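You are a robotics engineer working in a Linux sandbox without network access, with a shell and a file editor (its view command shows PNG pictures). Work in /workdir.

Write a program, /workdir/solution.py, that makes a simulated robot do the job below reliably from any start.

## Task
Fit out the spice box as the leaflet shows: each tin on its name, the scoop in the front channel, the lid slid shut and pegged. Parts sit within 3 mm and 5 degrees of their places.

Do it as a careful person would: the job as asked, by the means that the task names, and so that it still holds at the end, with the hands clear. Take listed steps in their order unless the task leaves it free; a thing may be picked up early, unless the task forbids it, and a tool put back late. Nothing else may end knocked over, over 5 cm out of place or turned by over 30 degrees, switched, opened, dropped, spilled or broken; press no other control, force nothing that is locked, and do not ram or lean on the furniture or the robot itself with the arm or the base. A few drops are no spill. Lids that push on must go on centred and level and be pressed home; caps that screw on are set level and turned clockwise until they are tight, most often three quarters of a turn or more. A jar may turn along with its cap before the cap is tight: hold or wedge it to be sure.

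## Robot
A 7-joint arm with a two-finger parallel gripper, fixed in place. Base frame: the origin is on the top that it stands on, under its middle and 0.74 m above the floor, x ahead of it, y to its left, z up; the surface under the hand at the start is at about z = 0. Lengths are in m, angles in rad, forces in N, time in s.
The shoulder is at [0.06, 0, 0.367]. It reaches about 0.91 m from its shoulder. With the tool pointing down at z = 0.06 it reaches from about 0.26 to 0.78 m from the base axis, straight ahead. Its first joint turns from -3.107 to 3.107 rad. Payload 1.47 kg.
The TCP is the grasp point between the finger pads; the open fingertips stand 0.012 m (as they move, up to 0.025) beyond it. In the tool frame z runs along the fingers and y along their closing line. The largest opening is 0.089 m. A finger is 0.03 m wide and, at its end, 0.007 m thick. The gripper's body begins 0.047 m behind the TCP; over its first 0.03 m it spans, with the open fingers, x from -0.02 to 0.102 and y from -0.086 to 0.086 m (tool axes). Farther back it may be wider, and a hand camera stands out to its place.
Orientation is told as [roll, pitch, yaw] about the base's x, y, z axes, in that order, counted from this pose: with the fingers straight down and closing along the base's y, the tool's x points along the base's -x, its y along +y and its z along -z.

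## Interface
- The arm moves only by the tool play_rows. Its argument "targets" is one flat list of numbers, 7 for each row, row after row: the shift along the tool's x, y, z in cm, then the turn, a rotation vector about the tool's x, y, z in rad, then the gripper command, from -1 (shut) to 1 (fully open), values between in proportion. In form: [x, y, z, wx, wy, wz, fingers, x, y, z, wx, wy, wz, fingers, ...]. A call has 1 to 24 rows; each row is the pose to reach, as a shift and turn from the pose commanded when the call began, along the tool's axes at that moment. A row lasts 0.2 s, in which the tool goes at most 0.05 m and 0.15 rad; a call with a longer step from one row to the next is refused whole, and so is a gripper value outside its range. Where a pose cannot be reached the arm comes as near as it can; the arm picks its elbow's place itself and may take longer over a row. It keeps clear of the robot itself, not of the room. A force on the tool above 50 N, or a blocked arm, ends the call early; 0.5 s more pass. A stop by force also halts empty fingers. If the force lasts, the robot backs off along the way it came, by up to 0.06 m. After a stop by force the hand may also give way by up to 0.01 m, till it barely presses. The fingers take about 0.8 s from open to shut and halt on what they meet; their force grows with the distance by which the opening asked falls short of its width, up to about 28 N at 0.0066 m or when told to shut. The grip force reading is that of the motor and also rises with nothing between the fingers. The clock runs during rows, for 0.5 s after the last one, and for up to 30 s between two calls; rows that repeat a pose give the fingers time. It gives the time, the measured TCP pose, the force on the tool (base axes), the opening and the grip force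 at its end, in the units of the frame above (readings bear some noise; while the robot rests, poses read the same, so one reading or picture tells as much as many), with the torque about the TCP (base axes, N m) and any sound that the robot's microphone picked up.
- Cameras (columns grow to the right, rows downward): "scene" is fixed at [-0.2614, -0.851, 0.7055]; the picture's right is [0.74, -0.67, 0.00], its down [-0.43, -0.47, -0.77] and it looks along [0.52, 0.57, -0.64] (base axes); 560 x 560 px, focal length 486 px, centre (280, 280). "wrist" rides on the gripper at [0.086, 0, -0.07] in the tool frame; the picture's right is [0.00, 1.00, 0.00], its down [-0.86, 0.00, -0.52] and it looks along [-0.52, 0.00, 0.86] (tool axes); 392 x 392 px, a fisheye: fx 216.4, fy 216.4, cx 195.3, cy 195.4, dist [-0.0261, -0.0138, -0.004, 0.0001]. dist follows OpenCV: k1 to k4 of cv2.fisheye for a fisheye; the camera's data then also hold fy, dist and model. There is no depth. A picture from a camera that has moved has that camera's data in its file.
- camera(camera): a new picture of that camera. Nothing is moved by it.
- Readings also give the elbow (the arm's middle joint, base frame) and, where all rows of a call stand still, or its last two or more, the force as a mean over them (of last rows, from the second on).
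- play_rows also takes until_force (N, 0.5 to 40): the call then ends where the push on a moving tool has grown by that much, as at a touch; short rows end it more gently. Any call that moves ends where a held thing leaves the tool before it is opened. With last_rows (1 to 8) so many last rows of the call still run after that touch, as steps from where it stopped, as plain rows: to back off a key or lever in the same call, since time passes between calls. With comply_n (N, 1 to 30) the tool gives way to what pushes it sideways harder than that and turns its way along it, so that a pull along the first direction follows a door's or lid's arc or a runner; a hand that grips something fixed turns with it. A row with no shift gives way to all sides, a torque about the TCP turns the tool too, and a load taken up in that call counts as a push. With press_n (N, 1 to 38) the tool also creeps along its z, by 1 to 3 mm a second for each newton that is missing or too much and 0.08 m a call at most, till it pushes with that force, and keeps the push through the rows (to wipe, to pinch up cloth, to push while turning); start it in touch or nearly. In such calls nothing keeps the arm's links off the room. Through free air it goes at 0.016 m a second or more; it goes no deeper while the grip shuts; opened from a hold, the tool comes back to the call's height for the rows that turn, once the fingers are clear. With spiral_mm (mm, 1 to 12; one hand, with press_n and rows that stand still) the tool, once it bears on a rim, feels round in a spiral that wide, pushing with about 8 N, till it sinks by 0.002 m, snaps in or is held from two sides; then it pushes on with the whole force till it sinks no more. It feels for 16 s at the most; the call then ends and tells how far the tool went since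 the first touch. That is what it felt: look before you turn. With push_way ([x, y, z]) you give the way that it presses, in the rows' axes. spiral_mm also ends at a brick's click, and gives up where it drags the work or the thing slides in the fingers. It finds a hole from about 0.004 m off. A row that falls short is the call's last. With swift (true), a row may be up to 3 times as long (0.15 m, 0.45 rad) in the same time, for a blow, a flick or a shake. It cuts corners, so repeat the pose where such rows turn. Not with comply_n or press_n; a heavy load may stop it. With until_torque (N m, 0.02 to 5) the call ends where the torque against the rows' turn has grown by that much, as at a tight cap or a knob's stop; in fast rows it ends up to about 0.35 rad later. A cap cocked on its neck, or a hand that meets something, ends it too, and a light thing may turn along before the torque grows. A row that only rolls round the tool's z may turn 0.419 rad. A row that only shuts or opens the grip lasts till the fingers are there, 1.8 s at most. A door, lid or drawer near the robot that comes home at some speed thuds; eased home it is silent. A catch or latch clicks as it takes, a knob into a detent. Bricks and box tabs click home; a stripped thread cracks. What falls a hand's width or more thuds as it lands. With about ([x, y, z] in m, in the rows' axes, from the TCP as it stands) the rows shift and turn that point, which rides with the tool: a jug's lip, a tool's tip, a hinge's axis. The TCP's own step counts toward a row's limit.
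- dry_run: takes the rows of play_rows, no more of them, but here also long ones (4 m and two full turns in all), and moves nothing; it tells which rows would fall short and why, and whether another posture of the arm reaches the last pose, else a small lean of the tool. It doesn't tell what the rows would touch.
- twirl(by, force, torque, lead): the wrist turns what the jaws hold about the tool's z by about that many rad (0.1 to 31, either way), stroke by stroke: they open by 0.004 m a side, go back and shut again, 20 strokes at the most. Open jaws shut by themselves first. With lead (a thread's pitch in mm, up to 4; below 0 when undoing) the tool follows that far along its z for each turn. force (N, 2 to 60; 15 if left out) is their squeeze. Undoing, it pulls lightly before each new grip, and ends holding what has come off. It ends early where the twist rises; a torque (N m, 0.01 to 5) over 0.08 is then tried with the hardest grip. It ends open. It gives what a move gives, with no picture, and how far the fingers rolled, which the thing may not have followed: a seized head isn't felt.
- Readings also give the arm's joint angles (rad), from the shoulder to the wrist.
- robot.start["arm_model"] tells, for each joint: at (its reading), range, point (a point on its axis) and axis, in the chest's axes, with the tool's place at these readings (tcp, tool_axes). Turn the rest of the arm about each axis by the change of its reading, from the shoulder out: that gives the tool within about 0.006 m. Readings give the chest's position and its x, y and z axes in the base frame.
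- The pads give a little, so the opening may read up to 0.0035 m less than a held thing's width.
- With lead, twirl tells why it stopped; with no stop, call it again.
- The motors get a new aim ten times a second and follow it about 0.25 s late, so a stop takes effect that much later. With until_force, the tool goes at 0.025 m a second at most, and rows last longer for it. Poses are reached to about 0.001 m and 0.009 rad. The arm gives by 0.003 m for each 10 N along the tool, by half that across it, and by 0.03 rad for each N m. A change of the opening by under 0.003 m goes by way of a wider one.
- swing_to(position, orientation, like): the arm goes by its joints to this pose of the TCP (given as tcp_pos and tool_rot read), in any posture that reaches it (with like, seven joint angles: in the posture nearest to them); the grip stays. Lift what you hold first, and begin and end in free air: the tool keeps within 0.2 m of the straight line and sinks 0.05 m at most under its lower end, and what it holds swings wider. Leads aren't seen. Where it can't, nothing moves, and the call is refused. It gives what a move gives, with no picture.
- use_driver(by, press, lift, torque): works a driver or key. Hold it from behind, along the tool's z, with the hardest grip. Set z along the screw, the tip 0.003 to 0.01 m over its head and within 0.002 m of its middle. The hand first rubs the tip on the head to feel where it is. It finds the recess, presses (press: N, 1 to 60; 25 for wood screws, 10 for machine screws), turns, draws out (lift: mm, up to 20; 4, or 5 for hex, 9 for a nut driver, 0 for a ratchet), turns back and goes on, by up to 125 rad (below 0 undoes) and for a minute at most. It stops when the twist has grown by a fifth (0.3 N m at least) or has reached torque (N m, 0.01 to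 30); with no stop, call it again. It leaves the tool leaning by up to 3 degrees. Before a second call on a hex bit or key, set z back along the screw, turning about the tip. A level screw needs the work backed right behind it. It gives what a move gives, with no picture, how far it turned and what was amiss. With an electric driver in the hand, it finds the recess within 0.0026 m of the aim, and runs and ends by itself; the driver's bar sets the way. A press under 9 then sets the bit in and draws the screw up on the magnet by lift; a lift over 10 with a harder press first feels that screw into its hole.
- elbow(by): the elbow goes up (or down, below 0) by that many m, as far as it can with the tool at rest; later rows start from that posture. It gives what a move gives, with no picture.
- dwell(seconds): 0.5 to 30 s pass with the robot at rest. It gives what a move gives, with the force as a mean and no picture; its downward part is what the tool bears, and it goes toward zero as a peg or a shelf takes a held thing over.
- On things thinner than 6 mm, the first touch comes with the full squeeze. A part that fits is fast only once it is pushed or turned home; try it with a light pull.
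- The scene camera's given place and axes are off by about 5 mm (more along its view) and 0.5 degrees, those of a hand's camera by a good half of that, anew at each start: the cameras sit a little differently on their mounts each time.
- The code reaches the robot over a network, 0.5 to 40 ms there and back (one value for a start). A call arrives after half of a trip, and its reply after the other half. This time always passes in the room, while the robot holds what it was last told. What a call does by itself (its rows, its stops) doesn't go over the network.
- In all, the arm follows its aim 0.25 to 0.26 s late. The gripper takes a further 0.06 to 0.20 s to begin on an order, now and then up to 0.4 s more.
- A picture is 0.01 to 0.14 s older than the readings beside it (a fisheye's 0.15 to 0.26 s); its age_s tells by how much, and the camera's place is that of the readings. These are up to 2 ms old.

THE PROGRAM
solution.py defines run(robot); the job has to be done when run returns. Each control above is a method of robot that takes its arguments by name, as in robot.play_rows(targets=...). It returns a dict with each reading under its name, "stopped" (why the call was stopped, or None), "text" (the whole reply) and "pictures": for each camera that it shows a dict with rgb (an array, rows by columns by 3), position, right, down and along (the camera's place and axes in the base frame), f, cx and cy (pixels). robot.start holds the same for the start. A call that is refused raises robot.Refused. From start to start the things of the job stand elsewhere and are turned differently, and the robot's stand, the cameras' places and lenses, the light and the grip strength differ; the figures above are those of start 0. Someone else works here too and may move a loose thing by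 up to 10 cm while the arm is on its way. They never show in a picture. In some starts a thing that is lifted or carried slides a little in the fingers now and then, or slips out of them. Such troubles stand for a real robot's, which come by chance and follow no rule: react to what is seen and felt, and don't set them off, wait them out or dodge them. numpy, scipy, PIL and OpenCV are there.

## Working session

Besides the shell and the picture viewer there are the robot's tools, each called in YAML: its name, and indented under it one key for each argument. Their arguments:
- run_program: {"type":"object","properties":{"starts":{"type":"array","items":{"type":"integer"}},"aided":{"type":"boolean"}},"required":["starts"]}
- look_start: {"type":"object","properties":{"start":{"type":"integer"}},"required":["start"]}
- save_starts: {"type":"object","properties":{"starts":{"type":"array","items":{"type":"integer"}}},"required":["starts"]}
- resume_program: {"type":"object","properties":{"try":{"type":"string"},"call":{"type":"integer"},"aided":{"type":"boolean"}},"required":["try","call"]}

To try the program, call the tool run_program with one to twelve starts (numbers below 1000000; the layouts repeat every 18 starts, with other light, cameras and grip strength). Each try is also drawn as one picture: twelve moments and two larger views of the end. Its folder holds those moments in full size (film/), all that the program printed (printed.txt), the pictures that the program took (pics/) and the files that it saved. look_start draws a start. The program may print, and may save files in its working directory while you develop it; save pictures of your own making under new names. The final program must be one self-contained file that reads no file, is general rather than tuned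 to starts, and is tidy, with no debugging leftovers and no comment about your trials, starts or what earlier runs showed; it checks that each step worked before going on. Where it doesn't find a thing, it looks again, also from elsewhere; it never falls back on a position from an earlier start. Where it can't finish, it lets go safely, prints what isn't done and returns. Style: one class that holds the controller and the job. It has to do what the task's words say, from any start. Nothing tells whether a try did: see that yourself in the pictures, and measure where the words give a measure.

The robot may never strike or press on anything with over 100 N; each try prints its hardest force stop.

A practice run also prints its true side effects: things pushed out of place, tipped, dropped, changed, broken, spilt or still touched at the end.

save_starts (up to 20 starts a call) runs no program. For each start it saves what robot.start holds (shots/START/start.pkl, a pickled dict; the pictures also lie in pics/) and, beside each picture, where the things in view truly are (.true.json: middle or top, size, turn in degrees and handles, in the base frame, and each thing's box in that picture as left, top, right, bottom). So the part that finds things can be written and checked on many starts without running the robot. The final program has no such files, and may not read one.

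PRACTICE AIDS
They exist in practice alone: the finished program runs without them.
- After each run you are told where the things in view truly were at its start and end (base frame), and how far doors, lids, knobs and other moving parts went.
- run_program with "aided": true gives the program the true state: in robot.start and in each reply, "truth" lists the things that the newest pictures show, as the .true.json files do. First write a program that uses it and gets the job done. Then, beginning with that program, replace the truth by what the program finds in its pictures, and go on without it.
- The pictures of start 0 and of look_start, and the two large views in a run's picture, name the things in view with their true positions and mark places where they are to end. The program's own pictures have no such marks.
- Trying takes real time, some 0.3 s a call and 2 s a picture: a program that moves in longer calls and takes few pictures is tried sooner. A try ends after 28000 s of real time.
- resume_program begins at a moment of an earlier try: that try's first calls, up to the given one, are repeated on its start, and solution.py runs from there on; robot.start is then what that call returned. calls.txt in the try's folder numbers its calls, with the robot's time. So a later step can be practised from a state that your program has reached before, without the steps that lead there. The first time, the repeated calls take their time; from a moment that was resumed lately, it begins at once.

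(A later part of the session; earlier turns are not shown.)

```bash
cd /workdir; cat src/geom.py src/arm.py
```

```text
"""Fit out the spice box: dividers, tins, scoop, sliding lid and peg."""
from contextlib import suppress
from functools import cache
from itertools import islice, product
from operator import itemgetter
from types import SimpleNamespace

import cv2
import numpy as np
from scipy.ndimage import gaussian_filter1d
from scipy.spatial.transform import Rotation

MM = 1e-3
DEG = np.pi / 180
first = itemgetter(0)

# The hand's frame is the tool's, turned so that it matches the base frame when
# the fingers point down: z runs up the fingers, y along their closing line, and
# the camera stands out along -x.
FLIP = np.array([-1.0, 1.0, -1.0])
AXIS = np.array([0.06, 0.0])
OPEN = 0.0889
PLATE = (np.array([-0.14, -0.125, 0.07]), np.array([0.14, 0.225, 0.10]))

# Materials as log(R/G), log(G/B) and log brightness against the gripper's white body.
PAINTS = {
    'table': (-0.07, 0.035, -0.45), 'board': (0.19, 0.40, -0.1), 'wood': (0.36, 0.31, -0.5),
    'brass': (0.26, 0.82, -0.4), 'white': (0.02, 0.0, 0.2), 'black': (0.06, 0.0, -1.0),
    'red': (0.88, 0.10, -0.7), 'yellow': (0.24, 1.25, -0.3), 'purple': (0.40, -0.48, -0.6),
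    'green': (-0.44, 0.48, -0.6)}
# Tins by cell, in the leaflet's order: the back row, then the front row.
TINS = {'turmeric': 'yellow', 'chilli': 'red', 'cumin': 'wood',
        'kokum': 'purple', 'salt': 'white', 'coriander': 'green'}
# Each divider's length, the places of its notches and the height of the edge that they open to, in mm.
DIVIDERS = {'long divider': (164.6, (-28.5, 28.5), 44), 'short divider': (108, (0,), 0)}
CELLS = [(-3.5 + 57 * i, 17.1 + 28.5 * j) for j in (1, -1) for i in (-1, 0, 1)]


def frame(p=(0, 0, 0), yaw=0.0, pitch=0.0, roll=0.0):
    T = np.eye(4)
    T[:3, :3] = Rotation.from_euler('xyz', [roll, pitch, yaw]).as_matrix()
    T[:3, 3] = p
    return T


def mm(x=0.0, y=0.0, z=0.0, yaw=0.0, pitch=0.0, roll=0.0):
    """A frame given in millimetres and degrees."""
    return frame((x * MM, y * MM, z * MM), yaw * DEG, pitch * DEG, roll * DEG)


def twist(x):
    T = np.eye(4)
    T[:3, :3] = Rotation.from_rotvec(x[3:]).as_matrix()
    T[:3, 3] = x[:3]
    return T


def inv(T):
    return np.linalg.inv(T)


def apply(T, points):
    return points @ T[:3, :3].T + T[:3, 3]


def angles(T):
    """Yaw, pitch and roll."""
    return Rotation.from_matrix(T[:3, :3]).as_euler('xyz')[::-1]


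def turn_of(T):
    return np.arccos(np.clip((np.trace(T[:3, :3]) - 1) / 2, -1, 1))


def tilt_of(T):
    return np.arccos(np.clip(T[2, 2], -1, 1))


def lean_of(T):
    """The shortest turn from the vertical to a frame's z, as a rotation vector."""
    return np.cross((0, 0, 1), T[:3, 2]) / np.sinc(tilt_of(T) / np.pi)


def righted(T):
    """A frame with its lean taken out."""
    return frame(T[:3, 3], angles(twist(np.r_[0, 0, 0, -lean_of(T)]) @ T)[0])


def wrap(angle):
    return (angle + np.pi) % (2 * np.pi) - np.pi


def bearing(p):
    return np.arctan2(p[..., 1] - AXIS[1], p[..., 0] - AXIS[0])


def radius(p):
    return np.hypot(p[..., 0] - AXIS[0], p[..., 1] - AXIS[1])


def perch(way, out=0.33):
    """A point high over the table, at a bearing from the robot."""
    return np.array([AXIS[0] + out * np.cos(way), out * np.sin(way), 0.36])


def lattice(xs, ys, zs):
    return np.array([(x, y, z) for x in xs for y in ys for z in zs], float)


def ring(r, z, n, x=0.0, y=0.0):
    a = np.arange(n) * 2 * np.pi / n
    return np.stack([x + r * np.cos(a), y + r * np.sin(a), np.full(n, z, float)], 1)


def outline(x0, x1, y0, y1, z):
    """The four sides of a level rectangle, without its corners."""
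    return ([((x0 + 2, y, z), (x1 - 2, y, z)) for y in (y0, y1)]
            + [((x, y0 + 2, z), (x, y1 - 2, z)) for x in (x0, x1)])


def shape(lines=(), circles=(), blocks=(), drums=(), inside=(), outside=(), faces=(), step=10.0, period=360):
    """A thing's model from measures in mm, about the middle of its underside.

    Lines and circles (r, z, x) are its edges; those of faces (normal, lines) show only from
    in front. Blocks (low, high) and upright drums (r, z0, z1) are its body. Inside and outside
    list (points, paints) that should and should not be seen there. It looks the same after a
    turn by period degrees.
    """
    mid, half, normals = [], [], []
    for normal, group in [((0, 0, 0), lines), *faces]:
        for a, b in np.array(group, float):
            n = max(1, round(np.linalg.norm(b - a) / step))
            mid += [a + (b - a) * (k + 0.5) / n for k in range(n)]
            half += [(b - a) / (2 * n)] * n
            normals += [normal] * n
    for r, z, x in circles:
        rim = ring(r, 0, int(np.clip(r * 1.6, 8, 32)))
        mid += list(rim + (x, 0, z))
        half += list(np.cross((0, 0, 1), rim) * 2.5 / len(rim))
        normals += [(0, 0, 0)] * len(rim)
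    spots = [(np.array(points, float) * MM, paints.split(), sign)
             for sign, group in ((1, inside), (-1, outside)) for points, paints in group]
    hull = MM * np.vstack([(0, 0, 0), *mid, *(lattice(*zip(low, high)) for low, high in blocks),
                           *(ring(r, z, 16) for r, *ends in drums for z in ends)])
    return SimpleNamespace(mid=np.array(mid) * MM, half=np.array(half) * MM, normals=np.array(normals), spots=spots,
                           blocks=np.array(blocks, float) * MM, drums=np.array(drums, float) * MM,
                           period=period * DEG, hull=hull, middle=(hull.min(0) + hull.max(0)) / 2)


def slab(x, y, top):
    """A plain obstacle, by its half sides and the height of its top."""
    return shape(blocks=[((-x, -y, -300), (x, y, top))])


def box_shape(empty):
    lines = outline(-95.5, 95.5, -80.5, 80.5, 69)[:3] + outline(-86.6, 77, -71.6, 71.6, 69)[:3]
    lines += [((x, -68, 58.1), (x, 68, 58.1)) for x in (79.5, 95.5)]
    lines += [((-80, y, 54.2), (75, y, 54.2)) for y in (-37.5, -43.4)]
    inside = [(lattice((-70, -25, 25, 70), (-76, 76), (69,)), 'wood'),
              (lattice((-91, 88), (-55, -20, 20, 55), (58,)), 'wood')]
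    if empty:
        for (x, y), paint in zip(CELLS, TINS.values()):
            if paint != 'wood':
                lines += outline(x - 21, x + 21, y - 8, y + 8, 10.7)
                inside.append((lattice((x - 15, x, x + 15), (y - 4, y + 4), (11,)), paint + ' brass' * (paint == 'yellow')))
    walls = [((-95, 72, 0), (95, 80, 68.5)), ((-95, -80, 0), (95, -72, 68.5)), ((-95, -80, 0), (-87, 80, 68.5)),
             ((80, -80, 0), (95, 80, 57.5)), ((-87, -43, 0), (80, -38, 53.5)), ((-87, -72, 0), (80, -43, 37.5)),
             ((-95, -80, 0), (95, 80, 9.5))]
    return shape(lines, [(3.5, 58.1, 87.5)], walls, inside=inside, step=12)


def divider_shape(length, notches, mouth):
    end, back = length / 2, 44 - mouth
    cuts = np.r_[-end, [n + d for n in notches for d in (-3, 3)], end].reshape(-1, 2)
    lines = [((x, y - 0.6, 44), (x, y + 0.6, 44)) for x in (-end, end) for y in (-0.9, 0, 0.9)]
    for y in (-2.4, 2.4):
        lines += [((a + 3, y, mouth), (b - 3, y, mouth)) for a, b in cuts] + [((3 - end, y, back), (end - 3, y, back))]
        lines += [((x, y, 8), (x, y, 42)) for x in (-end, end)]
        lines += [((x, y, 22 + (mouth - 22) * 0.1), (x, y, 22 + (mouth - 22) * 0.8)) for x in cuts.ravel()[1:-1]]
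    halves = [sorted((22, z + 0.3 - z / 73)) for z in (mouth, back)]
    blocks = [((a + 0.3, -2.1, z0), (b - 0.3, 2.1, z1)) for (z0, z1), spans in zip(halves, (cuts, [(-end, end)])) for a, b in spans]
    along = np.linspace(-end + 6, end - 6, 6)
    return shape(lines, blocks=blocks, period=180, inside=[(lattice(along, (0,), (6, 22, 40)), 'wood')],
                 outside=[(lattice((-end - 9, end + 9), (0,), (10, 25, 40)), 'wood'),
                          (np.r_[lattice(along[1:-1], (-22, 22), (30,)), lattice(along[1:-1], (0,), (-9, 53))], 'wood')])


def tin_shape(paint):
    paints = paint + ' brass' * (paint == 'yellow')
    return shape(circles=[(23.3, 29.6, 0), (23.3, 0.4, 0), (6.6, 45.7, 0)], drums=[(23.4, 0.6, 29.5), (6.9, 34, 45.6)], period=0,
                 inside=[(np.r_[ring(17, 24, 10), ring(17, 7, 5)], paints), (ring(3, 43, 4), 'brass yellow')],
                 outside=[(np.r_[ring(33, 20, 12), ring(18, -9, 6), ring(18, 39, 6)], paints)])


def scoop_shape():
    """The scoop is shiny: a face that is seen aslant mirrors what the scoop lies on."""
    faces = [((0, 0, up), outline(-54.5, 19, -5.4, 5.4, 6 + 5.5 * up)[:3] + outline(20, 54.5, -10.3, 10.3, 6 + 6 * up)[:2]
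              + [((20, 6.5 * side, 6 + 6 * up), (20, 10 * side, 6 + 6 * up)) for side in (-1, 1)]
              + [((55, -7, 0.8), (55, 7, 0.8))]) for up in (-1, 1)]
    faces += [((0, 0, 1), outline(23.4, 48, -7.9, 7.9, 12)[:3])]
    faces += [((0, side, 0), [((x0, y * side, z), (x1, y * side, z)) for x0, x1, y in ((-52, 17, 5.5), (22, 53, 10.4)) for z in (0.4, 11.6)]
               + [((x, y * side, 2), (x, y * side, 10)) for x, y in ((-54.5, 5.5), (54.5, 10.4))]) for side in (-1, 1)]
    return shape(faces=faces, step=6,
                 blocks=[((-54, -5.1, 1), (20, 5.1, 11)), ((20.5, -10, 0.4), (54.5, 10, 1.4)),
                         ((20.5, -10, 0.4), (54.2, -9, 11.6)), ((20.5, 9, 0.4), (54.2, 10, 11.6))],
                 inside=[(lattice(range(-48, 20, 12), (0,), (7,)), 'black table white'),
                         (np.r_[lattice((26, 37, 49), (-6, 0, 6), (7,)), lattice(range(-48, 20, 12), (0,), (7,))], 'black')],
                 outside=[(np.r_[lattice(range(-48, 10, 14), (-14, 14), (7,)), lattice((28, 46), (-20, 20), (7,))], 'black'),
                          (lattice((-64, 64), (0,), (7,)), 'black')])


SHAPES = {
    'empty box': box_shape(True),
    'box': box_shape(False),
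    **{name: divider_shape(*measures) for name, measures in DIVIDERS.items()},
    'scoop': scoop_shape(),
    'lid': shape(outline(-90, 93.7, -75, 75, 5)[:2] + [((93.7, -72, 5), (93.7, 72, 5)), ((-93.7, -68, 3), (-93.7, 68, 3))],
                 [(10.1, 26.7, 0), (3.5, 5, 85.2)], [((-90, -74.5, 0), (93.3, 74.5, 4.6))], [(10.4, 14, 26.6)], step=12, period=180,
                 inside=[(lattice((-82, -40, 40, 76), (-64, -30, 30, 64), (5,)), 'wood'), (ring(5, 26, 5), 'brass yellow')],
                 outside=[(np.r_[lattice((-60, 0, 60), (-83, 83), (5,)), lattice((-102, 102), (-50, 0, 50), (5,))], 'wood')]),
    'peg': shape(circles=[(6.45, 35.6, 0), (6.5, 18.3, 0), (2.2, 0.6, 0)], drums=[(7, 19, 35), (3, 2, 18)], period=0,
                 inside=[(np.r_[ring(3, 33, 4), ring(3, 24, 4)], 'brass yellow')], outside=[(ring(17, 30, 8), 'brass yellow')]),
    'block': shape(outline(-15, 15, -15, 15, 19), [(3.5, 19, 0)], [((-15, -15, 0), (15, 15, 18.6))], step=6, period=90,
                   inside=[(ring(10, 19, 8), 'board')], outside=[(ring(1, 19, 3), 'board table')]),
    'leaflet': shape([((-200, -96, 1), (200, -96, 1))], step=25,
                     blocks=[((-214, -96 + 0.725 * z, z), (214, 100, z + 27)) for z in range(0, 265, 27)],
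                     inside=[([(x, -96 + 0.725 * z, z) for x in (-200, 200) for z in (10, 60, 110, 160)], 'white'),
                             (lattice(range(-180, 181, 40), (-89,), (10,)), 'white'),
                             (lattice(range(-180, 181, 40), (-110,), (1,)), 'table board')],
                     outside=[([(x, -96 + 0.725 * z, z) for x in (-222, 222) for z in (10, 60)], 'white')]),
    **{name: tin_shape(paint) for name, paint in TINS.items()}}

CLIPS = {name: shape(blocks=[((x - 6.5, -9, 0), (x + 6.5, 9, 13)) for x in (-at, at)]) for name, at in zip(DIVIDERS, (60, 35))}
WALL = shape(blocks=[((0, -2000, 0), (500, 2000, 800))])
SOLID_BOX = slab(95.5, 80.5, 69)
TABLE = (slab(1000, 1000, -1), np.eye(4))
ROBOT = (shape(blocks=[np.array(PLATE) / MM]), np.eye(4))

# Per kind of part: the opening to come down with, the width held and the opening that lets go.
JAWS = {'long divider': (0.022, 0.0048, 0.012), 'short divider': (0.022, 0.0048, 0.012),
        'scoop': (0.026, 0.012, 0.0152), 'lid': (0.040, 0.021, 0.036), 'peg': (0.026, 0.014, 0.024),
        **dict.fromkeys(TINS, (0.030, 0.014, 0.019))}
# The job's steps: each part and its place in the box's frame.
STEPS = [('long divider', mm(-3.5, 17.1, 10)), ('short divider', mm(-32, 17.1, 10, 90)), ('short divider', mm(25, 17.1, 10, 90)),
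         *[(name, mm(x, y, 10)) for name, (x, y) in zip(TINS, CELLS)],
         ('scoop', mm(-3.5, -57.5, 38)), ('lid', mm(2.3, 0, 58.1)), ('peg', mm(87.5, 0, 43.1))]
RUN_UP = 0.19

KINDS = {'long divider': 'divider', 'short divider': 'divider', 'scoop': 'scoop', 'lid': 'lid', 'peg': 'peg', **dict.fromkeys(TINS, 'tin')}
# (pitch, roll) in degrees: the ways that each kind rests on a flat top, and others in which it may lean on something.
RESTS = {'divider': [(0, 0), (0, 90)], 'tin': [(0, 0), (90, 0), (136, 0), (180, 0)], 'lid': [(0, 0)],
         'scoop': [(0, 0), (0, 90), (0, -90), (0, 180)], 'peg': [(0, 0), (90, 0), (180, 0)]}
LEANS = {'divider': [(p, r) for p in (0, -16, 16, -35, 35) for r in (0, 30, 60, 90) if p or r % 90] + [(-90, 0), (90, 0)],
         'tin': [(25, 0), (55, 0)], 'lid': [(12, 0), (28, 0), (0, 12), (0, 28)],
         'scoop': [(p, r) for p in (-22, 22) for r in (0, -90, 90, 180)], 'peg': [(30, 0), (60, 0)]}


def laid(name, pitch, roll, z=0.0):
    """A part's pose at some angles in degrees, with its middle over the origin and its lowest point at z mm."""
    T = mm(pitch=pitch, roll=roll)
    T[:3, 3] = (*-apply(T, SHAPES[name].middle)[:2], z * MM - apply(T, SHAPES[name].hull)[:, 2].min())
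    return T


def pinches(name, pose):
    """(cost, frame, width, twists) for each place where a part can be held as it lies.

    The frame lies midway between the pads, its y along their closing line. By the twists
    (degrees) that line may be off about x, for the pads to square the part as they shut.
    """
    kind = KINDS[name]
    if kind == 'divider':
        end = SHAPES[name].hull[:, 0].max() / MM
        xs = [side * x for x in ((0, 14) if end > 60 else (16,)) + (end - 26, end - 14) for side in (-1, 1)]
        yaw, pitch, roll = angles(pose)
        flat, steep = abs(np.sin(roll)), abs(np.cos(roll))
        lower_edge = inv(pose) @ frame(apply(pose, SHAPES[name].middle), yaw, pitch) @ mm(z=2.4 * flat - 22 * steep)
        return ([(abs(x) / 100, mm(x, 0, z), 0.0048, (0,)) for x in set(xs) for z in (10, 22, 34)]
                + [(0.5 + abs(x) / 40, lower_edge @ mm(x), round(0.044 * flat + 0.0048 * steep, 4), (0,))
                   for x in (0, -8, 8, -18, 18, -32, 32) if flat > 0.78 and abs(pitch) < 1])
    if kind == 'scoop':
        return [(abs(x + 11) / 20, mm(x, 0, 6, roll=roll), 0.012, (0, -14, 14, -24, 24))
                for x in (-40, -25, -11, 2) for roll in (0, 90)]
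    rounds = {'tin': [(0, 19, 0.047), (0, 12, 0.047), (0.6, 41, 0.014)], 'lid': [(0, 21, 0.021)], 'peg': [(0, 24, 0.014), (0, 30, 0.014)]}
    return [(cost, mm(z=z, yaw=yaw), width, (0,)) for cost, z, width in rounds[kind] for yaw in range(0, 180, 15)]


@cache
def landings(name):
    """The costs and the poses of the ways to let a part go on the table; a cost tells the work that is left after it.

    A divider that stands on end leans on a wall of the box, which is taken to begin at x = 0.
    """
    kind = KINDS[name]
    if kind == 'divider':
        ways = [(0, laid(name, 0, 0))] + [(10, laid(name, 0, side * roll)) for roll in (70, 90, 110, 180) for side in (-1, 1)]
        ways += [(4, mm(-17.2, 0, 0.5, pitch=12) @ mm(yaw=yaw) @ laid(name, pitch, 0)) for pitch in (-90, 90) for yaw in (-90, 90)]
    elif kind == 'scoop':
        rolls = {0: 0, 20: 0.4, 40: 1, 90: 6, 105: 6.5, 115: 7, 180: 13}
        ways = [(cost + pitch / 25, laid(name, pitch, sign * roll)) for roll, cost in rolls.items() for sign in (-1, 1) for pitch in (0, 10, 20)]
    else:
        tilts = {'tin': {0: 0, 12: 0.3, 24: 0.6, 36: 1.2, 75: 6.5, 90: 6, 105: 6.5, 136: 12}, 'lid': {0: 0},
                 'peg': {60: 1, 75: 0.4, 90: 0, 105: 0.4, 120: 1}}[kind]
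        ways = [(cost, laid(name, tilt, 0) @ mm(yaw=yaw)) for tilt, cost in tilts.items() for yaw in range(0, 360 if tilt else 1, 15)]
    return tuple(map(np.array, zip(*ways)))


def on_end(name, T):
    return KINDS[name] == 'divider' and abs(T[2, 0]) > 0.9


def grip(T, width, wide, held=None):
    """A way to take a part: the hand's pose in its frame before and after the fingers shut, and their openings."""
    return SimpleNamespace(T=T, held=T if held is None else held, width=width, wide=wide)


def within(points, things, margin):
    """Which points lie inside the things, these being grown by a margin."""
    out = np.zeros(len(points), bool)
    for model, pose in things:
        local = apply(inv(pose), points)
        for low, high in model.blocks:
            out |= ((local > low - margin) & (local < high + margin)).all(1)
        for r, z0, z1 in model.drums:
            out |= (np.hypot(*local[:, :2].T) < r + margin) & (local[:, 2] > z0 - margin) & (local[:, 2] < z1 + margin)
    return out


def plate_gap(points):
    """How far the nearest of these points is from the robot's plate, seen from above."""
    over = np.maximum(PLATE[0][:2] - points[..., :2], points[..., :2] - PLATE[1][:2])
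    return (np.linalg.norm(np.maximum(over, 0), axis=-1) + np.minimum(over.max(-1), 0)).min(-1)


def finger_reach(opening):
    """How far the fingertips stand beyond the TCP, in mm; they move on an arc."""
    return np.sqrt(55 ** 2 - max(opening / 2 / MM - 9, 0) ** 2) - 30


@cache
def hand_points(opening):
    """Points all over the fingers, the gripper's body and the camera, in the hand's frame."""
    w, tip, across = opening / 2 / MM, -finger_reach(opening), np.linspace(-15, 15, 7)
    return MM * np.vstack([
        lattice(across, (-w - 7, -w, w, w + 7), (tip, tip + 5)),
        lattice(across, (-w - 14.5, -w - 7, -w, w, w + 7, w + 14.5), tip + np.arange(9, 42, 8)),
        lattice((-15, 15), (-w - 38, -w - 20, w + 20, w + 38), (33, 47)),
        lattice((-33, 0, 33), (-57, 0, 57), (47, 80, 120, 160, 220, 270)), lattice((-108, -75, -45), (-26, 0, 26), (43, 70, 95))])


class Trouble(Exception):
    """A step did not go as planned."""
    def __init__(self, robot):
        self.robot = robot
        self.state = robot.start
        self.opening = OPEN
        self.mount = np.eye(4)      # correction of the wrist camera's given frame
        self.box = None
        self.room = []              # (model, pose) of the leaflet and the walls, once seen
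        self.fitted = []            # (model, pose in the box's frame)
        self.boards = []            # (model, pose)
        self.clips = []             # (model, pose) of the holders that dividers were taken from
        self.overview = []
        self.emptied = []           # spots that were cleared after the overview was taken
        self.parked = []            # spots where a part was laid down or lost since
        self.blocked = []           # poses of the hand at which taking a part has failed
        self.held = None            # name of the part in the fingers
        self.grasp = None           # how it was taken
        self.gripped = None         # its pose in the hand's frame, as taken
        self.carried = None         # the same as last measured
        self.ceiling = 0.0          # height to keep above while a part stands on end
        self.last_seen = None       # where the part of this step left the fingers

    # --------------------------------------------------------------------- arm

    @property
    def hand(self):
        return frame(self.state['tcp_pos'], *self.state['tool_rot'][::-1])

    def rows(self, poses):
        back, out, turn = inv(self.hand), [], np.zeros(3)
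        for T in poses:
            step = back @ T
            short = Rotation.from_matrix(step[:3, :3]).as_rotvec()
            long = short * (1 - 2 * np.pi / max(np.linalg.norm(short), 1e-6))
            turn = min(short, long, key=lambda w: np.linalg.norm(w - turn)) if short.any() else short
            out += [*(100 * FLIP * step[:3, 3]), *(FLIP * turn), 2 * self.opening / OPEN - 1]
        return [float(v) for v in out]

    def play(self, poses, **options):
        """Run the poses as rows; False if the call was stopped."""
        self.state = self.robot.play_rows(targets=self.rows(poses), **options)
        if self.held and (self.state['width'] < 0.5 * self.grasp.width or 'left the tool' in (self.state['stopped'] or '')):
            raise Trouble(f'the {self.part_with()} slipped out of the fingers')
        return not self.state['stopped']

    def part_with(self):
        """Note that the held part is no longer in the fingers, and where that happened; returns its name."""
        name, self.held = self.held, None
        self.last_seen = apply(self.hand @ self.carried, SHAPES[name].middle) * (1, 1, 0)
        self.parked.append(self.last_seen)
        return name

    def route(self, goals, height=None, step=0.04, turn=0.12):
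        """Poses along the way to each goal: round the robot's column, with the wrist turning the way it is free to.

        With a height, the hand rises to it before it goes across. Its lean changes straight
        from one direction to the other, since a lean that circles would wind the wrist up.
        """
        def numbers(T, near):
            local = frame(yaw=-bearing(T[:3, 3])) @ T
            return np.r_[T[:3, 3], near + wrap(angles(righted(local))[0] - near), lean_of(local)[:2]]

        def turns(leg):
            about_z = Rotation.from_rotvec(np.outer(bearing(leg), (0, 0, 1))), Rotation.from_rotvec(np.outer(leg[:, 3], (0, 0, 1)))
            return about_z[0] * Rotation.from_rotvec(np.c_[leg[:, 4:], np.zeros(len(leg))]) * about_z[1]

        joints = self.state['joint angles']
        here, poses = numbers(self.hand, np.pi - joints[4] - joints[6]), []
        for T in goals:
            goal = numbers(T, np.pi)
            if abs(wrap(goal[3] - here[3])) < 0.1:
                goal = numbers(T, here[3])
            stops = [goal]
            if height and (np.hypot(*(goal - here)[:2]) > 0.02 or np.abs(goal - here)[3:].max() > 0.2):
                stops = [np.r_[q[:2], max(q[2], height), q[3:]] for q in (here, goal)] + stops
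            for stop in stops:
                leg = np.linspace(here, stop, 61)
                if np.hypot(*(stop - here)[:2]) > 0.1:
                    least = np.minimum(np.linspace(radius(here), radius(stop), 61) + 0.1 * np.sin(np.linspace(0, np.pi, 61)), 0.25)
                    leg[:, :2] = AXIS + (leg[:, :2] - AXIS) * np.maximum(1, least / radius(leg))[:, None]
                gaps = np.linalg.norm(np.diff(leg[:, :3], axis=0), axis=1) / step, (turns(leg[1:]) * turns(leg[:-1]).inv()).magnitude() / turn
                cost = np.r_[0, np.cumsum(np.maximum(*gaps))]
                for at in np.linspace(0, cost[-1], int(np.ceil(cost[-1] - 1e-6)) + 1)[1:]:
                    q = np.array([[np.interp(at, cost, column) for column in leg.T]])
                    poses.append(twist(np.r_[q[0, :3], turns(q).as_rotvec()[0]]))
                here = stop
        return poses or [goals[-1]]

    def go(self, goal, height=None, step=0.04, rest=0, **options):
        """Move to a pose; False if something stopped the hand on the way."""
        poses = self.route([goal], height, min(step, 0.028) if self.held else step, 0.09 if self.held else 0.12)
        poses += poses[-1:] * rest
        while poses:
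            n = len(poses) if len(poses) <= 24 else 20
            if not self.play(poses[:n], **options) or np.linalg.norm((self.hand - poses[n - 1])[:3, 3]) > 0.015:
                return False
            poses = poses[n:]
        return True

    def move(self, goal, height=None, **options):
        if not self.go(goal, height, **options):
            raise Trouble(f"the arm did not get to {np.round(goal[:3, 3], 3)}: {self.state['stopped'] or 'it fell short'}")

    def clear_height(self, goal):
        """The height at which the hand and its load pass over everything on the way to a goal, the leaflet too."""
        floor = max(self.ceiling, 0.115 if self.held == 'lid' else 0.085 if self.held else 0.1)
        points = np.vstack([hand_points(self.opening), self.load()])
        height = max(floor - (points @ T[2, :3]).min() for T in [self.hand] + self.route([goal]))
        while height < 0.33 and any(self.collides(T, self.opening, self.room, 0.02, self.load())
                                    for T in self.route([goal], height, 0.02) if T[2, 3] > height - 0.001):
            height += 0.025
        return height

    def unwind(self, ways, out=0.33):
        """Swing to a pose high up at one of some bearings, with the elbow up and the wrist unwound."""
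        for way in map(float, ways):
            with suppress(self.robot.Refused):
                self.state = self.robot.swing_to(position=[float(v) for v in perch(way, out)], orientation=[0, 0, float(wrap(way + np.pi))],
                                                 like=[way, -0.5, 0, 2.4, 0, 1.2, 0])
                return

    def straighten(self):
        """Bring a hand that leans far upright, and set the wrist right if it has flipped."""
        if tilt_of(self.hand) > 0.5:
            height = max(self.clear_height(righted(self.hand)), self.hand[2, 3])
            self.move(frame((0, 0, height - self.hand[2, 3])) @ righted(self.hand), height)
        if abs(self.state['joint angles'][4]) > 2:
            way = bearing(self.box[:3, 3])
            self.move(frame(perch(way), angles(righted(self.hand))[0] + way - bearing(self.hand[:3, 3])), 0.36)
            self.unwind(way + np.array([0, 0.3, -0.3]))
            self.note('unwound', np.round(self.state['joint angles'], 2))

    def travel(self, goal):
        """A longer move above everything, which ends with the elbow up and comes down by feel."""
        if self.box is not None and turn_of(inv(goal) @ self.hand) > 0.2:
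            self.straighten()
        height = self.clear_height(goal)
        above = frame((0, 0, max(0, height - goal[2, 3]))) @ goal
        if np.hypot(*(goal - self.hand)[:2, 3]) > 0.02 or turn_of(inv(goal) @ self.hand) > 0.2 or self.hand[2, 3] > above[2, 3]:
            self.move(above, height)
            side = np.cross([*(goal[:2, 3] - AXIS) / radius(goal[:3, 3]), 0], self.state['elbow'] - np.r_[AXIS, 0])[2]
            if abs(side) > 0.09 and radius((goal @ mm(z=250))[:3, 3]) > 0.23 and tilt_of(goal) < 0.5:
                self.state = self.robot.elbow(by=0.3)
        if np.linalg.norm((self.hand - goal)[:3, 3]) > 0.002:
            self.move(goal, step=0.015, until_force=4)

    def load(self):
        """Points of the held part in the hand's frame."""
        return apply(self.carried, SHAPES[self.held].hull) if self.held else np.zeros((0, 3))

    def settle(self, goal, within=0.4 * MM):
        """Creep up on a pose until the readings agree with it."""
        for _ in range(7):
            free = self.go(goal, step=0.015, rest=2, until_force=4)
            miss = (self.hand - goal)[:3, 3]
            if np.linalg.norm(miss) > (0.01 if free else 0.004):
                raise Trouble(f"the hand did not get to {np.round(goal[:3, 3], 3)}: {self.state['stopped']}")
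            if not free or np.abs(miss[:2]).max() < within and abs(miss[2]) < 2 * within and turn_of(inv(goal) @ self.hand) < 0.009:
                break

    def touch(self, goal, force, step=0.003):
        """Go slowly toward a pose; True if the hand met something."""
        met = not self.go(goal, step=step, until_force=force)
        self.play([self.hand] * 2)
        return met

    def fingers(self, opening):
        self.opening = opening
        self.play([self.hand])
        self.play([self.hand] * 2)

    def reachable(self, goals, opening):
        """Whether the arm can travel to the first of some poses and go on through the others."""
        before, self.opening = self.opening, opening
        rows = self.rows(self.route(goals[:1], self.clear_height(goals[0]), 0.15, 0.7) + goals[1:])
        self.opening = before
        return len(rows) <= 24 * 7 and 'every row is in reach' in self.robot.dry_run(targets=rows)['text']

    def strain(self, T):
        """How awkward a pose is for the arm: 0 is easy, and from 10 on it is not worth asking for."""
        p, up, shoulder = T[:3, 3], T[:3, 2], np.r_[AXIS, 0.367]
        radial = np.r_[(p[:2] - AXIS) / radius(p), 0]
        reach = p + 0.247 * up - 0.076 * radial - shoulder
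        span = np.linalg.norm(reach)
        steep = min(1.3, 0.22 - np.arcsin(reach[2] / span) + np.arccos(np.clip((span + 0.0347 / span) / 0.7024, -1, 1)))
        # Leaning toward the forearm's own line takes the wrist through its dead centre, where it may flip.
        inward = -up @ radial
        flips = inward > np.cos(steep) - 0.04 and abs(np.cross(radial, up)[2]) < 0.6 * inward
        out = radial if flips else np.cos(steep) * radial - (0, 0, np.sin(steep))
        out = out - up * (out @ up)
        out /= np.linalg.norm(out)
        wrist = p + 0.247 * up - 0.076 * out
        return (np.interp(np.arccos(np.clip(-out @ T[:3, 0], -1, 1)) / DEG, (90, 130, 152, 160), (0, 0.3, 2, 10))
                + np.interp(np.linalg.norm(wrist - shoulder), (0.06, 0.09, 0.15, 0.61, 0.645, 0.655), (10, 1.5, 0, 0, 1, 10))
                + 4 * flips + 10 * within(wrist[None], self.room, 0.07)[0])

    @staticmethod
    def collides(T, opening, things, margin, load=np.zeros((0, 3))):
        return within(apply(T, np.vstack([hand_points(opening), load])), things, margin).any()
```

```bash
cd /workdir; cat src/see.py
```

```text
    # ---------------------------------------------------------------- pictures

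    def develop(self, picture, hand, width):
        """A picture with its camera's frame and a map for each paint."""
        rgb = picture['rgb'].astype(np.float32)
        log = np.log(cv2.GaussianBlur(rgb, (0, 0), 0.6) + 6)
        hue = np.stack([log[..., 0] - log[..., 1], log[..., 1] - log[..., 2], log.mean(2)], 2)
        hue -= np.median(hue[350:385, 120:270], axis=(0, 1))
        apart = (hue[:, :, None] - np.array(list(PAINTS.values()), np.float32)) / (0.06, 0.12, 0.45)
        label = (apart ** 2).sum(3).argmin(2)
        camera = np.eye(4)
        u, _, v = np.linalg.svd(np.array([picture['right'], picture['down'], picture['along']]).T)
        camera[:3, :3], camera[:3, 3] = u @ v, picture['position']
        return SimpleNamespace(
            rgb=rgb, hue=hue, camera=camera, hand=hand, width=width, dist=picture['dist'],
            focal=np.array([picture['f'], picture.get('fy', picture['f'])]), centre=np.array([picture['cx'], picture['cy']]),
            paint={name: cv2.GaussianBlur((label == k).astype(np.float32), (0, 0), 0.6) for k, name in enumerate(PAINTS)})

    def eye(self, view):
        return (view.camera @ self.mount)[:3, 3]

    def project(self, view, points, mount=None):
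        c = apply(inv(view.camera @ (self.mount if mount is None else mount)), points)
        r = np.hypot(c[..., 0], c[..., 1]) + 1e-9
        a = np.arctan2(r, c[..., 2])
        bent = a * np.polyval([*view.dist[::-1], 1], np.minimum(a, 1.3) ** 2)
        return view.centre + view.focal * c[..., :2] * (bent / r)[..., None]

    @staticmethod
    def sample(image, pixels, how=cv2.INTER_LINEAR):
        flat = pixels.reshape(len(pixels), -1, 2).astype(np.float32)
        values = cv2.remap(image, flat[..., 0], flat[..., 1], how)
        return values.reshape(pixels.shape[:-1] + image.shape[2:])

    @staticmethod
    def hidden(eye, points, blocks, drums=()):
        """Which points lie behind the blocks or drums, as seen from the eye."""
        ray = points - eye
        ray[np.abs(ray) < 1e-9] = 1e-9
        out = np.zeros(points.shape[:-1], bool)
        for low, high in blocks:
            a, b = (low - eye) / ray, (high - eye) / ray
            enter, leave = np.minimum(a, b).max(-1), np.maximum(a, b).min(-1)
            out |= (enter < leave) & (leave > 0) & (enter < 0.996)
        for r, z0, z1 in drums:
            a, b = (z0 - eye[2]) / ray[..., 2], (z1 - eye[2]) / ray[..., 2]
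            level = (ray[..., :2] ** 2).sum(-1)
            nearest = -(ray[..., :2] @ eye[:2]) / level
            chord = np.sqrt(np.maximum(nearest ** 2 - (eye[:2] @ eye[:2] - (0.96 * r) ** 2) / level, 0))
            enter, leave = np.maximum(np.minimum(a, b), nearest - chord), np.minimum(np.maximum(a, b), nearest + chord)
            out |= (enter < leave) & (leave > 0) & (enter < 0.996)
        return out

    def in_sight(self, view, points, others=()):
        """Which points are in the picture and not behind the hand, the robot's plate or the other things."""
        eye, pixels = self.eye(view), self.project(view, points)
        seen = (np.abs(pixels - 195.5).max(-1) < 190) & (np.linalg.norm(pixels - 195.5, axis=-1) < 208)
        w = view.width / 2
        hand = [((-0.017, w + 0.0003, -0.03), (0.017, w + 0.012, 0.06)), ((-0.017, -w - 0.012, -0.03), (0.017, -w - 0.0003, 0.06)),
                ((-0.018, w + 0.003, -0.002), (0.018, w + 0.025, 0.06)), ((-0.018, -w - 0.025, -0.002), (0.018, -w - 0.003, 0.06)),
                ((-0.03, -0.09, 0.04), (0.03, 0.09, 0.2))]
        for T, blocks, drums in [(view.hand, np.array(hand), ()), (np.eye(4), [PLATE], ())] + [(T, s.blocks, s.drums) for s, T in others]:
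            seen &= ~self.hidden(apply(inv(T), eye), apply(inv(T), points), blocks, drums)
        return seen

    def backed(self, view, points, others):
        """Which points are seen against one of the other things, so that their paint tells nothing."""
        eye, out = self.eye(view), np.zeros(points.shape[:-1], bool)
        for model, T in others:
            out |= self.hidden(apply(inv(T), eye), apply(inv(T), eye + 2 * (points - eye)), model.blocks, model.drums)
        return out

    def edges(self, model, eye):
        """Middles and half spans of the edge pieces that the thing turns to an eye, in its own frame."""
        sight = (eye - model.middle) / np.linalg.norm(eye - model.middle)
        shown = model.normals @ sight >= 0.62 * np.abs(model.normals).sum(1)
        mid, half = [model.mid[shown]], [model.half[shown]]
        for r, z0, z1 in model.drums:
            if np.hypot(*eye[:2]) > 1.2 * r + 0.3 * abs(eye[2] - z1):
                for side in (-1, 1):
                    a = np.arctan2(eye[1], eye[0]) + side * np.arccos(r / np.hypot(*eye[:2]))
                    mid.append(lattice([r * np.cos(a)], [r * np.sin(a)], np.linspace(z0, z1, 7)[1::2]))
                    half.append(np.tile((0, 0, (z1 - z0) / 7), (3, 1)))
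        mid, half = np.vstack(mid), np.vstack(half)
        free = ~self.hidden(eye, mid, model.blocks, model.drums)
        return mid[free], half[free]

    def beside(self, model, points, eye):
        """Those of the points that an eye sees clear of the thing's outline."""
        far = eye + 2 * (points - eye)
        return points[~self.hidden(eye, far, [(low - 0.002, high + 0.002) for low, high in model.blocks],
                                   [drum + (0.003, -0.002, 0.002) for drum in model.drums])]

    def trace(self, view, model, T, reach, others):
        """Look for the model's edges within reach pixels: points, pixels found, normals and weights."""
        mid, half = self.edges(model, apply(inv(T), self.eye(view)))
        span = apply(T, mid[:, None] + half[:, None] * np.linspace(-1, 1, 7)[:, None])
        line = self.project(view, span)
        along = line[:, -1] - line[:, 0]
        keep = self.in_sight(view, span[:, ::3], others).all(1) & (np.linalg.norm(along, axis=1) > 0.3)
        mid, line, along = mid[keep], line[keep], along[keep]
        if not len(mid):
            return mid, np.zeros((0, 2)), np.zeros((0, 2)), np.zeros(0)
        normal = along[:, ::-1] * (-1, 1) / np.linalg.norm(along, axis=1)[:, None]
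        s = np.arange(-reach - 1.75, reach + 1.76, 0.25)
        profile = self.sample(view.rgb, line[:, :, None] + normal[:, None, None] * s[:, None], cv2.INTER_CUBIC).mean(1)
        slope = 4 * np.linalg.norm(gaussian_filter1d(profile, 2.4, axis=1, order=1), axis=2)[:, 6:-6]
        before, at, after, s = slope[:, :-2], slope[:, 1:-1], slope[:, 2:], s[7:-7]
        merit = np.where((at >= before) & (at > after), np.sqrt(at) * np.exp(-0.5 * (s / reach) ** 2), 0)
        i, k = np.arange(len(mid)), merit.argmax(1)
        before, at, after = before[i, k], at[i, k], after[i, k]
        offset = s[k] + np.clip(0.125 * (before - after) / (before - 2 * at + after - 1e-9), -0.25, 0.25)
        weight = np.where(merit[i, k] > 0, np.clip((at - 1.5) / 6, 0, 1), 0)
        return mid, line[:, 3] + normal * offset[:, None], normal, weight

    def fit(self, model, T, views, play, others=(), pivot=None, reaches=(3, 2, 1.5), calibrate=False):
        """Move the model onto its edges; play gives the likely error in mm and degrees along the pivot's axes."""
        pivot = T if pivot is None else pivot
        scale = np.r_[np.array(play) * np.repeat([MM, DEG], 3), np.repeat([3 * MM, 0.3 * DEG], 3) * calibrate]
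        free = np.flatnonzero(scale)
        mount, x = self.mount, np.zeros(12)

        def placed(x):
            return pivot @ twist((x * scale)[:6]) @ inv(pivot) @ T, mount @ twist((x * scale)[6:])

        def misses(x):
            pose, camera = placed(x)
            return np.concatenate([((self.project(v, apply(pose, mid), camera) - found) * normal).sum(1)
                                   for v, (mid, found, normal, _) in zip(views, traces)])

        for reach in reaches:
            traces = [self.trace(v, model, placed(x)[0], reach, others) for v in views]
            weight = np.concatenate([t[3] for t in traces])
            slopes = np.stack([misses(x + 0.01 * np.eye(12)[k]) - misses(x) for k in free], 1) / 0.01
            for _ in range(6):
                miss = misses(x)
                w = weight / (1 + (miss / (0.25 * reach)) ** 2) / 0.6 ** 2
                x[free] -= np.linalg.solve(slopes.T @ (slopes * w[:, None]) + np.eye(len(free)), slopes.T @ (w * miss) + x[free])
            self.mount = placed(x)[1]
        return placed(x)[0]

    def support(self, model, T, views, others=()):
        """How well the pictures bear a pose out, by edges and by paints, each from 0 to 1."""
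        hits = []
        for view in views:
            mid, found, _, weight = self.trace(view, model, T, 1.5, others)
            hits += list(np.minimum(1, 2 * weight) * (np.linalg.norm(found - self.project(view, apply(T, mid)), axis=1) < 0.8))
        shares = []
        for points, paints, sign in model.spots:
            values = []
            for view in views:
                world = apply(T, points if sign > 0 else self.beside(model, points, apply(inv(T), self.eye(view))))
                if not len(world):
                    continue
                shown = sum(self.sample(view.paint[p], self.project(view, world)) for p in paints)
                shown[self.backed(view, world, others if sign < 0 else ())] = 0.2
                values += list(shown[self.in_sight(view, world, others)])
            shares.append(np.mean(values) if values else 0.5)
        return (np.mean(hits), self.blend(model, shares)) if len(hits) >= 6 else (0.0, 0.0)

    @staticmethod
    def blend(model, shares):
        """One mark for the shares of each group of spots that show their paint."""
        inside = [0.05 + share for share, (_, _, sign) in zip(shares, model.spots) if sign > 0]
        outside = [1 - 0.8 * share for share, (_, _, sign) in zip(shares, model.spots) if sign < 0]
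        return np.prod(inside, axis=0) ** (1 / len(inside)) * np.prod(outside, axis=0)

    def scan(self, model, rest, views, centre, reach, cell, others=(), most=3):
        """The likeliest poses within reach of a centre, for a thing that rests as given but for its yaw."""
        zenith = apply(inv(rest), rest[:3, 3] + (1e-4, 0, 5.0))
        mid, half = self.edges(model, zenith)
        mid, half = apply(rest, mid), half @ rest[:3, :3].T
        level = np.abs(half[:, 2]) < 0.85 * np.linalg.norm(half, axis=1)
        mid, half = mid[level], half[level]
        probes = [(p, 'edge', 0, np.exp(-2j * (np.arctan2(h[1], h[0]) + np.pi / 2)) / len(mid)) for p, h in zip(mid, half)]
        for group, (points, paints, sign) in enumerate(model.spots, 1):
            points = points if sign > 0 else self.beside(model, points, zenith)
            probes += [(p, (sign, *paints), group, 1 / len(points)) for p in apply(rest, points)]
        places = np.array([probe[0] for probe in probes])
        layers = np.round(places[:, 2] / cell).astype(int)
        size = np.hypot(*places[:, :2].T).max()
        n, pad = int(reach / cell), int(size / cell) + 2
        ticks = np.arange(-n - pad, n + pad + 1) * cell
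        ground = np.stack(np.meshgrid(centre[0] + ticks, centre[1] + ticks, [0.0]), -1)[:, :, 0]
        fields = {}
        for z in set(layers):
            plane = ground + (0, 0, z * cell)
            kinds = {probe[1] for probe, layer in zip(probes, layers) if layer == z}
            total, count = dict.fromkeys(kinds, 0), 0.25
            for view in views:
                pixels = self.project(view, plane)
                seen = self.in_sight(view, plane[::3, ::3], others).astype(np.float32)
                seen = cv2.erode(cv2.resize(seen, plane.shape[:2]), np.ones((2, 2)))
                seen *= ((self.eye(view)[2] - z * cell) / np.linalg.norm(plane - self.eye(view), axis=2)).astype(np.float32) ** 2
                count = count + seen
                for kind in kinds:
                    if kind == 'edge':
                        flat = cv2.GaussianBlur(self.sample(view.rgb, pixels), (0, 0), 0.7)
                        gx, gy = cv2.Sobel(flat, -1, 1, 0) / 8, cv2.Sobel(flat, -1, 0, 1) / 8
                        value = ((gx + 1j * gy) ** 2).sum(2) / ((gx ** 2 + gy ** 2).sum(2) + 8.0 ** 2)
                    else:
                        value = self.sample(sum(view.paint[p] for p in kind[1:]), pixels)
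                        if kind[0] < 0:
                            value[cv2.resize(self.backed(view, plane[::3, ::3], others).astype(np.uint8), plane.shape[:2]) > 0] = 0.2
                    total[kind] = total[kind] + seen * value
            fields.update({(z, kind): total[kind] / count for kind in kinds})
        period = model.period if tilt_of(rest) < 0.1 else 2 * np.pi
        best, best_yaw = np.full((2 * n + 1,) * 2, -1, np.float32), np.zeros((2 * n + 1,) * 2, np.float32)
        for yaw in np.linspace(0, period, max(1, round(period * size / cell / 1.5)), endpoint=False):
            sums = np.zeros((len(model.spots) + 1, *best.shape), np.float32)
            corners = pad + np.round(apply(frame(yaw=yaw), places)[:, :2] / cell).astype(int)
            for (col, row), z, (_, kind, group, share) in zip(corners, layers, probes):
                patch = fields[z, kind][row:row + len(best), col:col + len(best)]
                sums[group] += patch * np.float32(share) if group else (patch * np.complex64(share * np.exp(-2j * yaw))).real
            score = (0.25 + sums[0]) * self.blend(model, sums[1:])
            best_yaw[score > best] = yaw
            best = np.maximum(best, score)
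        found = []
        for _ in range(most):
            row, col = np.unravel_index(best.argmax(), best.shape)
            found.append((float(best[row, col]), frame(ground[pad + row, pad + col], best_yaw[row, col]) @ rest))
            cv2.circle(best, (int(col), int(row)), int(np.clip(0.5 * size, 0.01, 0.03) / cell), -1, -1)
        return found

    def shade(self, views, points):
        """The mean log brightness at some points."""
        values = [self.sample(v.hue, self.project(v, points))[self.in_sight(v, points), 2] for v in views]
        return np.mean(np.concatenate(values)) if sum(map(len, values)) else np.nan

    def greyest(self, T, view):
        """The scoop's pose, shifted to where its outline covers the least of the box's brown wood."""
        top = MM * np.vstack([lattice(range(-54, 20, 2), (-4.5, -2, 2, 4.5), (12,)), lattice(range(21, 34, 2), range(-9, 10, 3), (12,)),
                              lattice(range(34, 55, 2), range(-9, 10, 3), (1,))])
        shifts = MM * lattice(np.arange(-28, 28.1, 0.5), np.arange(-4, 4.1, 0.5), [0])
        brown = self.sample(view.hue, self.project(view, apply(T, shifts[:, None] + top)))[..., 0]
        return T @ frame(shifts[np.clip(brown, 0.1, 0.3).mean(1).argmin()])

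    def notches_right(self, name, T, views):
        """A divider's pose, turned over if its notches show on the other edge."""
        _, notches, mouth = DIVIDERS[name]
        spots = np.r_[lattice(notches, (-2.4, 2.4), 22 + (mouth - 22) * np.array([0.4, 0.6, 0.8])), lattice(notches, (0,), (mouth,))]
        trios = MM * (spots[:, None] + lattice((-7, 0, 7), (0,), (0,)))

        def contrast(pose):
            gaps = [0]
            for view in views:
                clear = ~self.hidden(apply(inv(pose), self.eye(view)), trios, SHAPES[name].blocks) & self.in_sight(view, apply(pose, trios), self.known())
                hue = self.sample(view.hue, self.project(view, apply(pose, trios)))[clear.all(1)]
                gaps += list(np.linalg.norm(hue[:, ::2] - hue[:, 1:2], axis=2).min(1))
            return np.mean(gaps) * (1.3 if tilt_of(pose) < 0.5 else 1)
        self.note('notches', round(contrast(T), 3), round(contrast(T @ mm(z=44, roll=180)), 3))
        return max(T, T @ mm(z=44, roll=180), key=contrast)

    def hole_last(self, T, views):
        """A lid's pose turned so that its x runs toward the end with the peg hole."""
        def dip(pose):
            return self.shade(views, apply(pose, MM * ring(1, 4, 4, 85))) - self.shade(views, apply(pose, MM * lattice([85], (-8, 8), [5])))
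        return min(T, T @ mm(yaw=180), key=lambda pose: np.nan_to_num(dip(pose), nan=-0.25))
```

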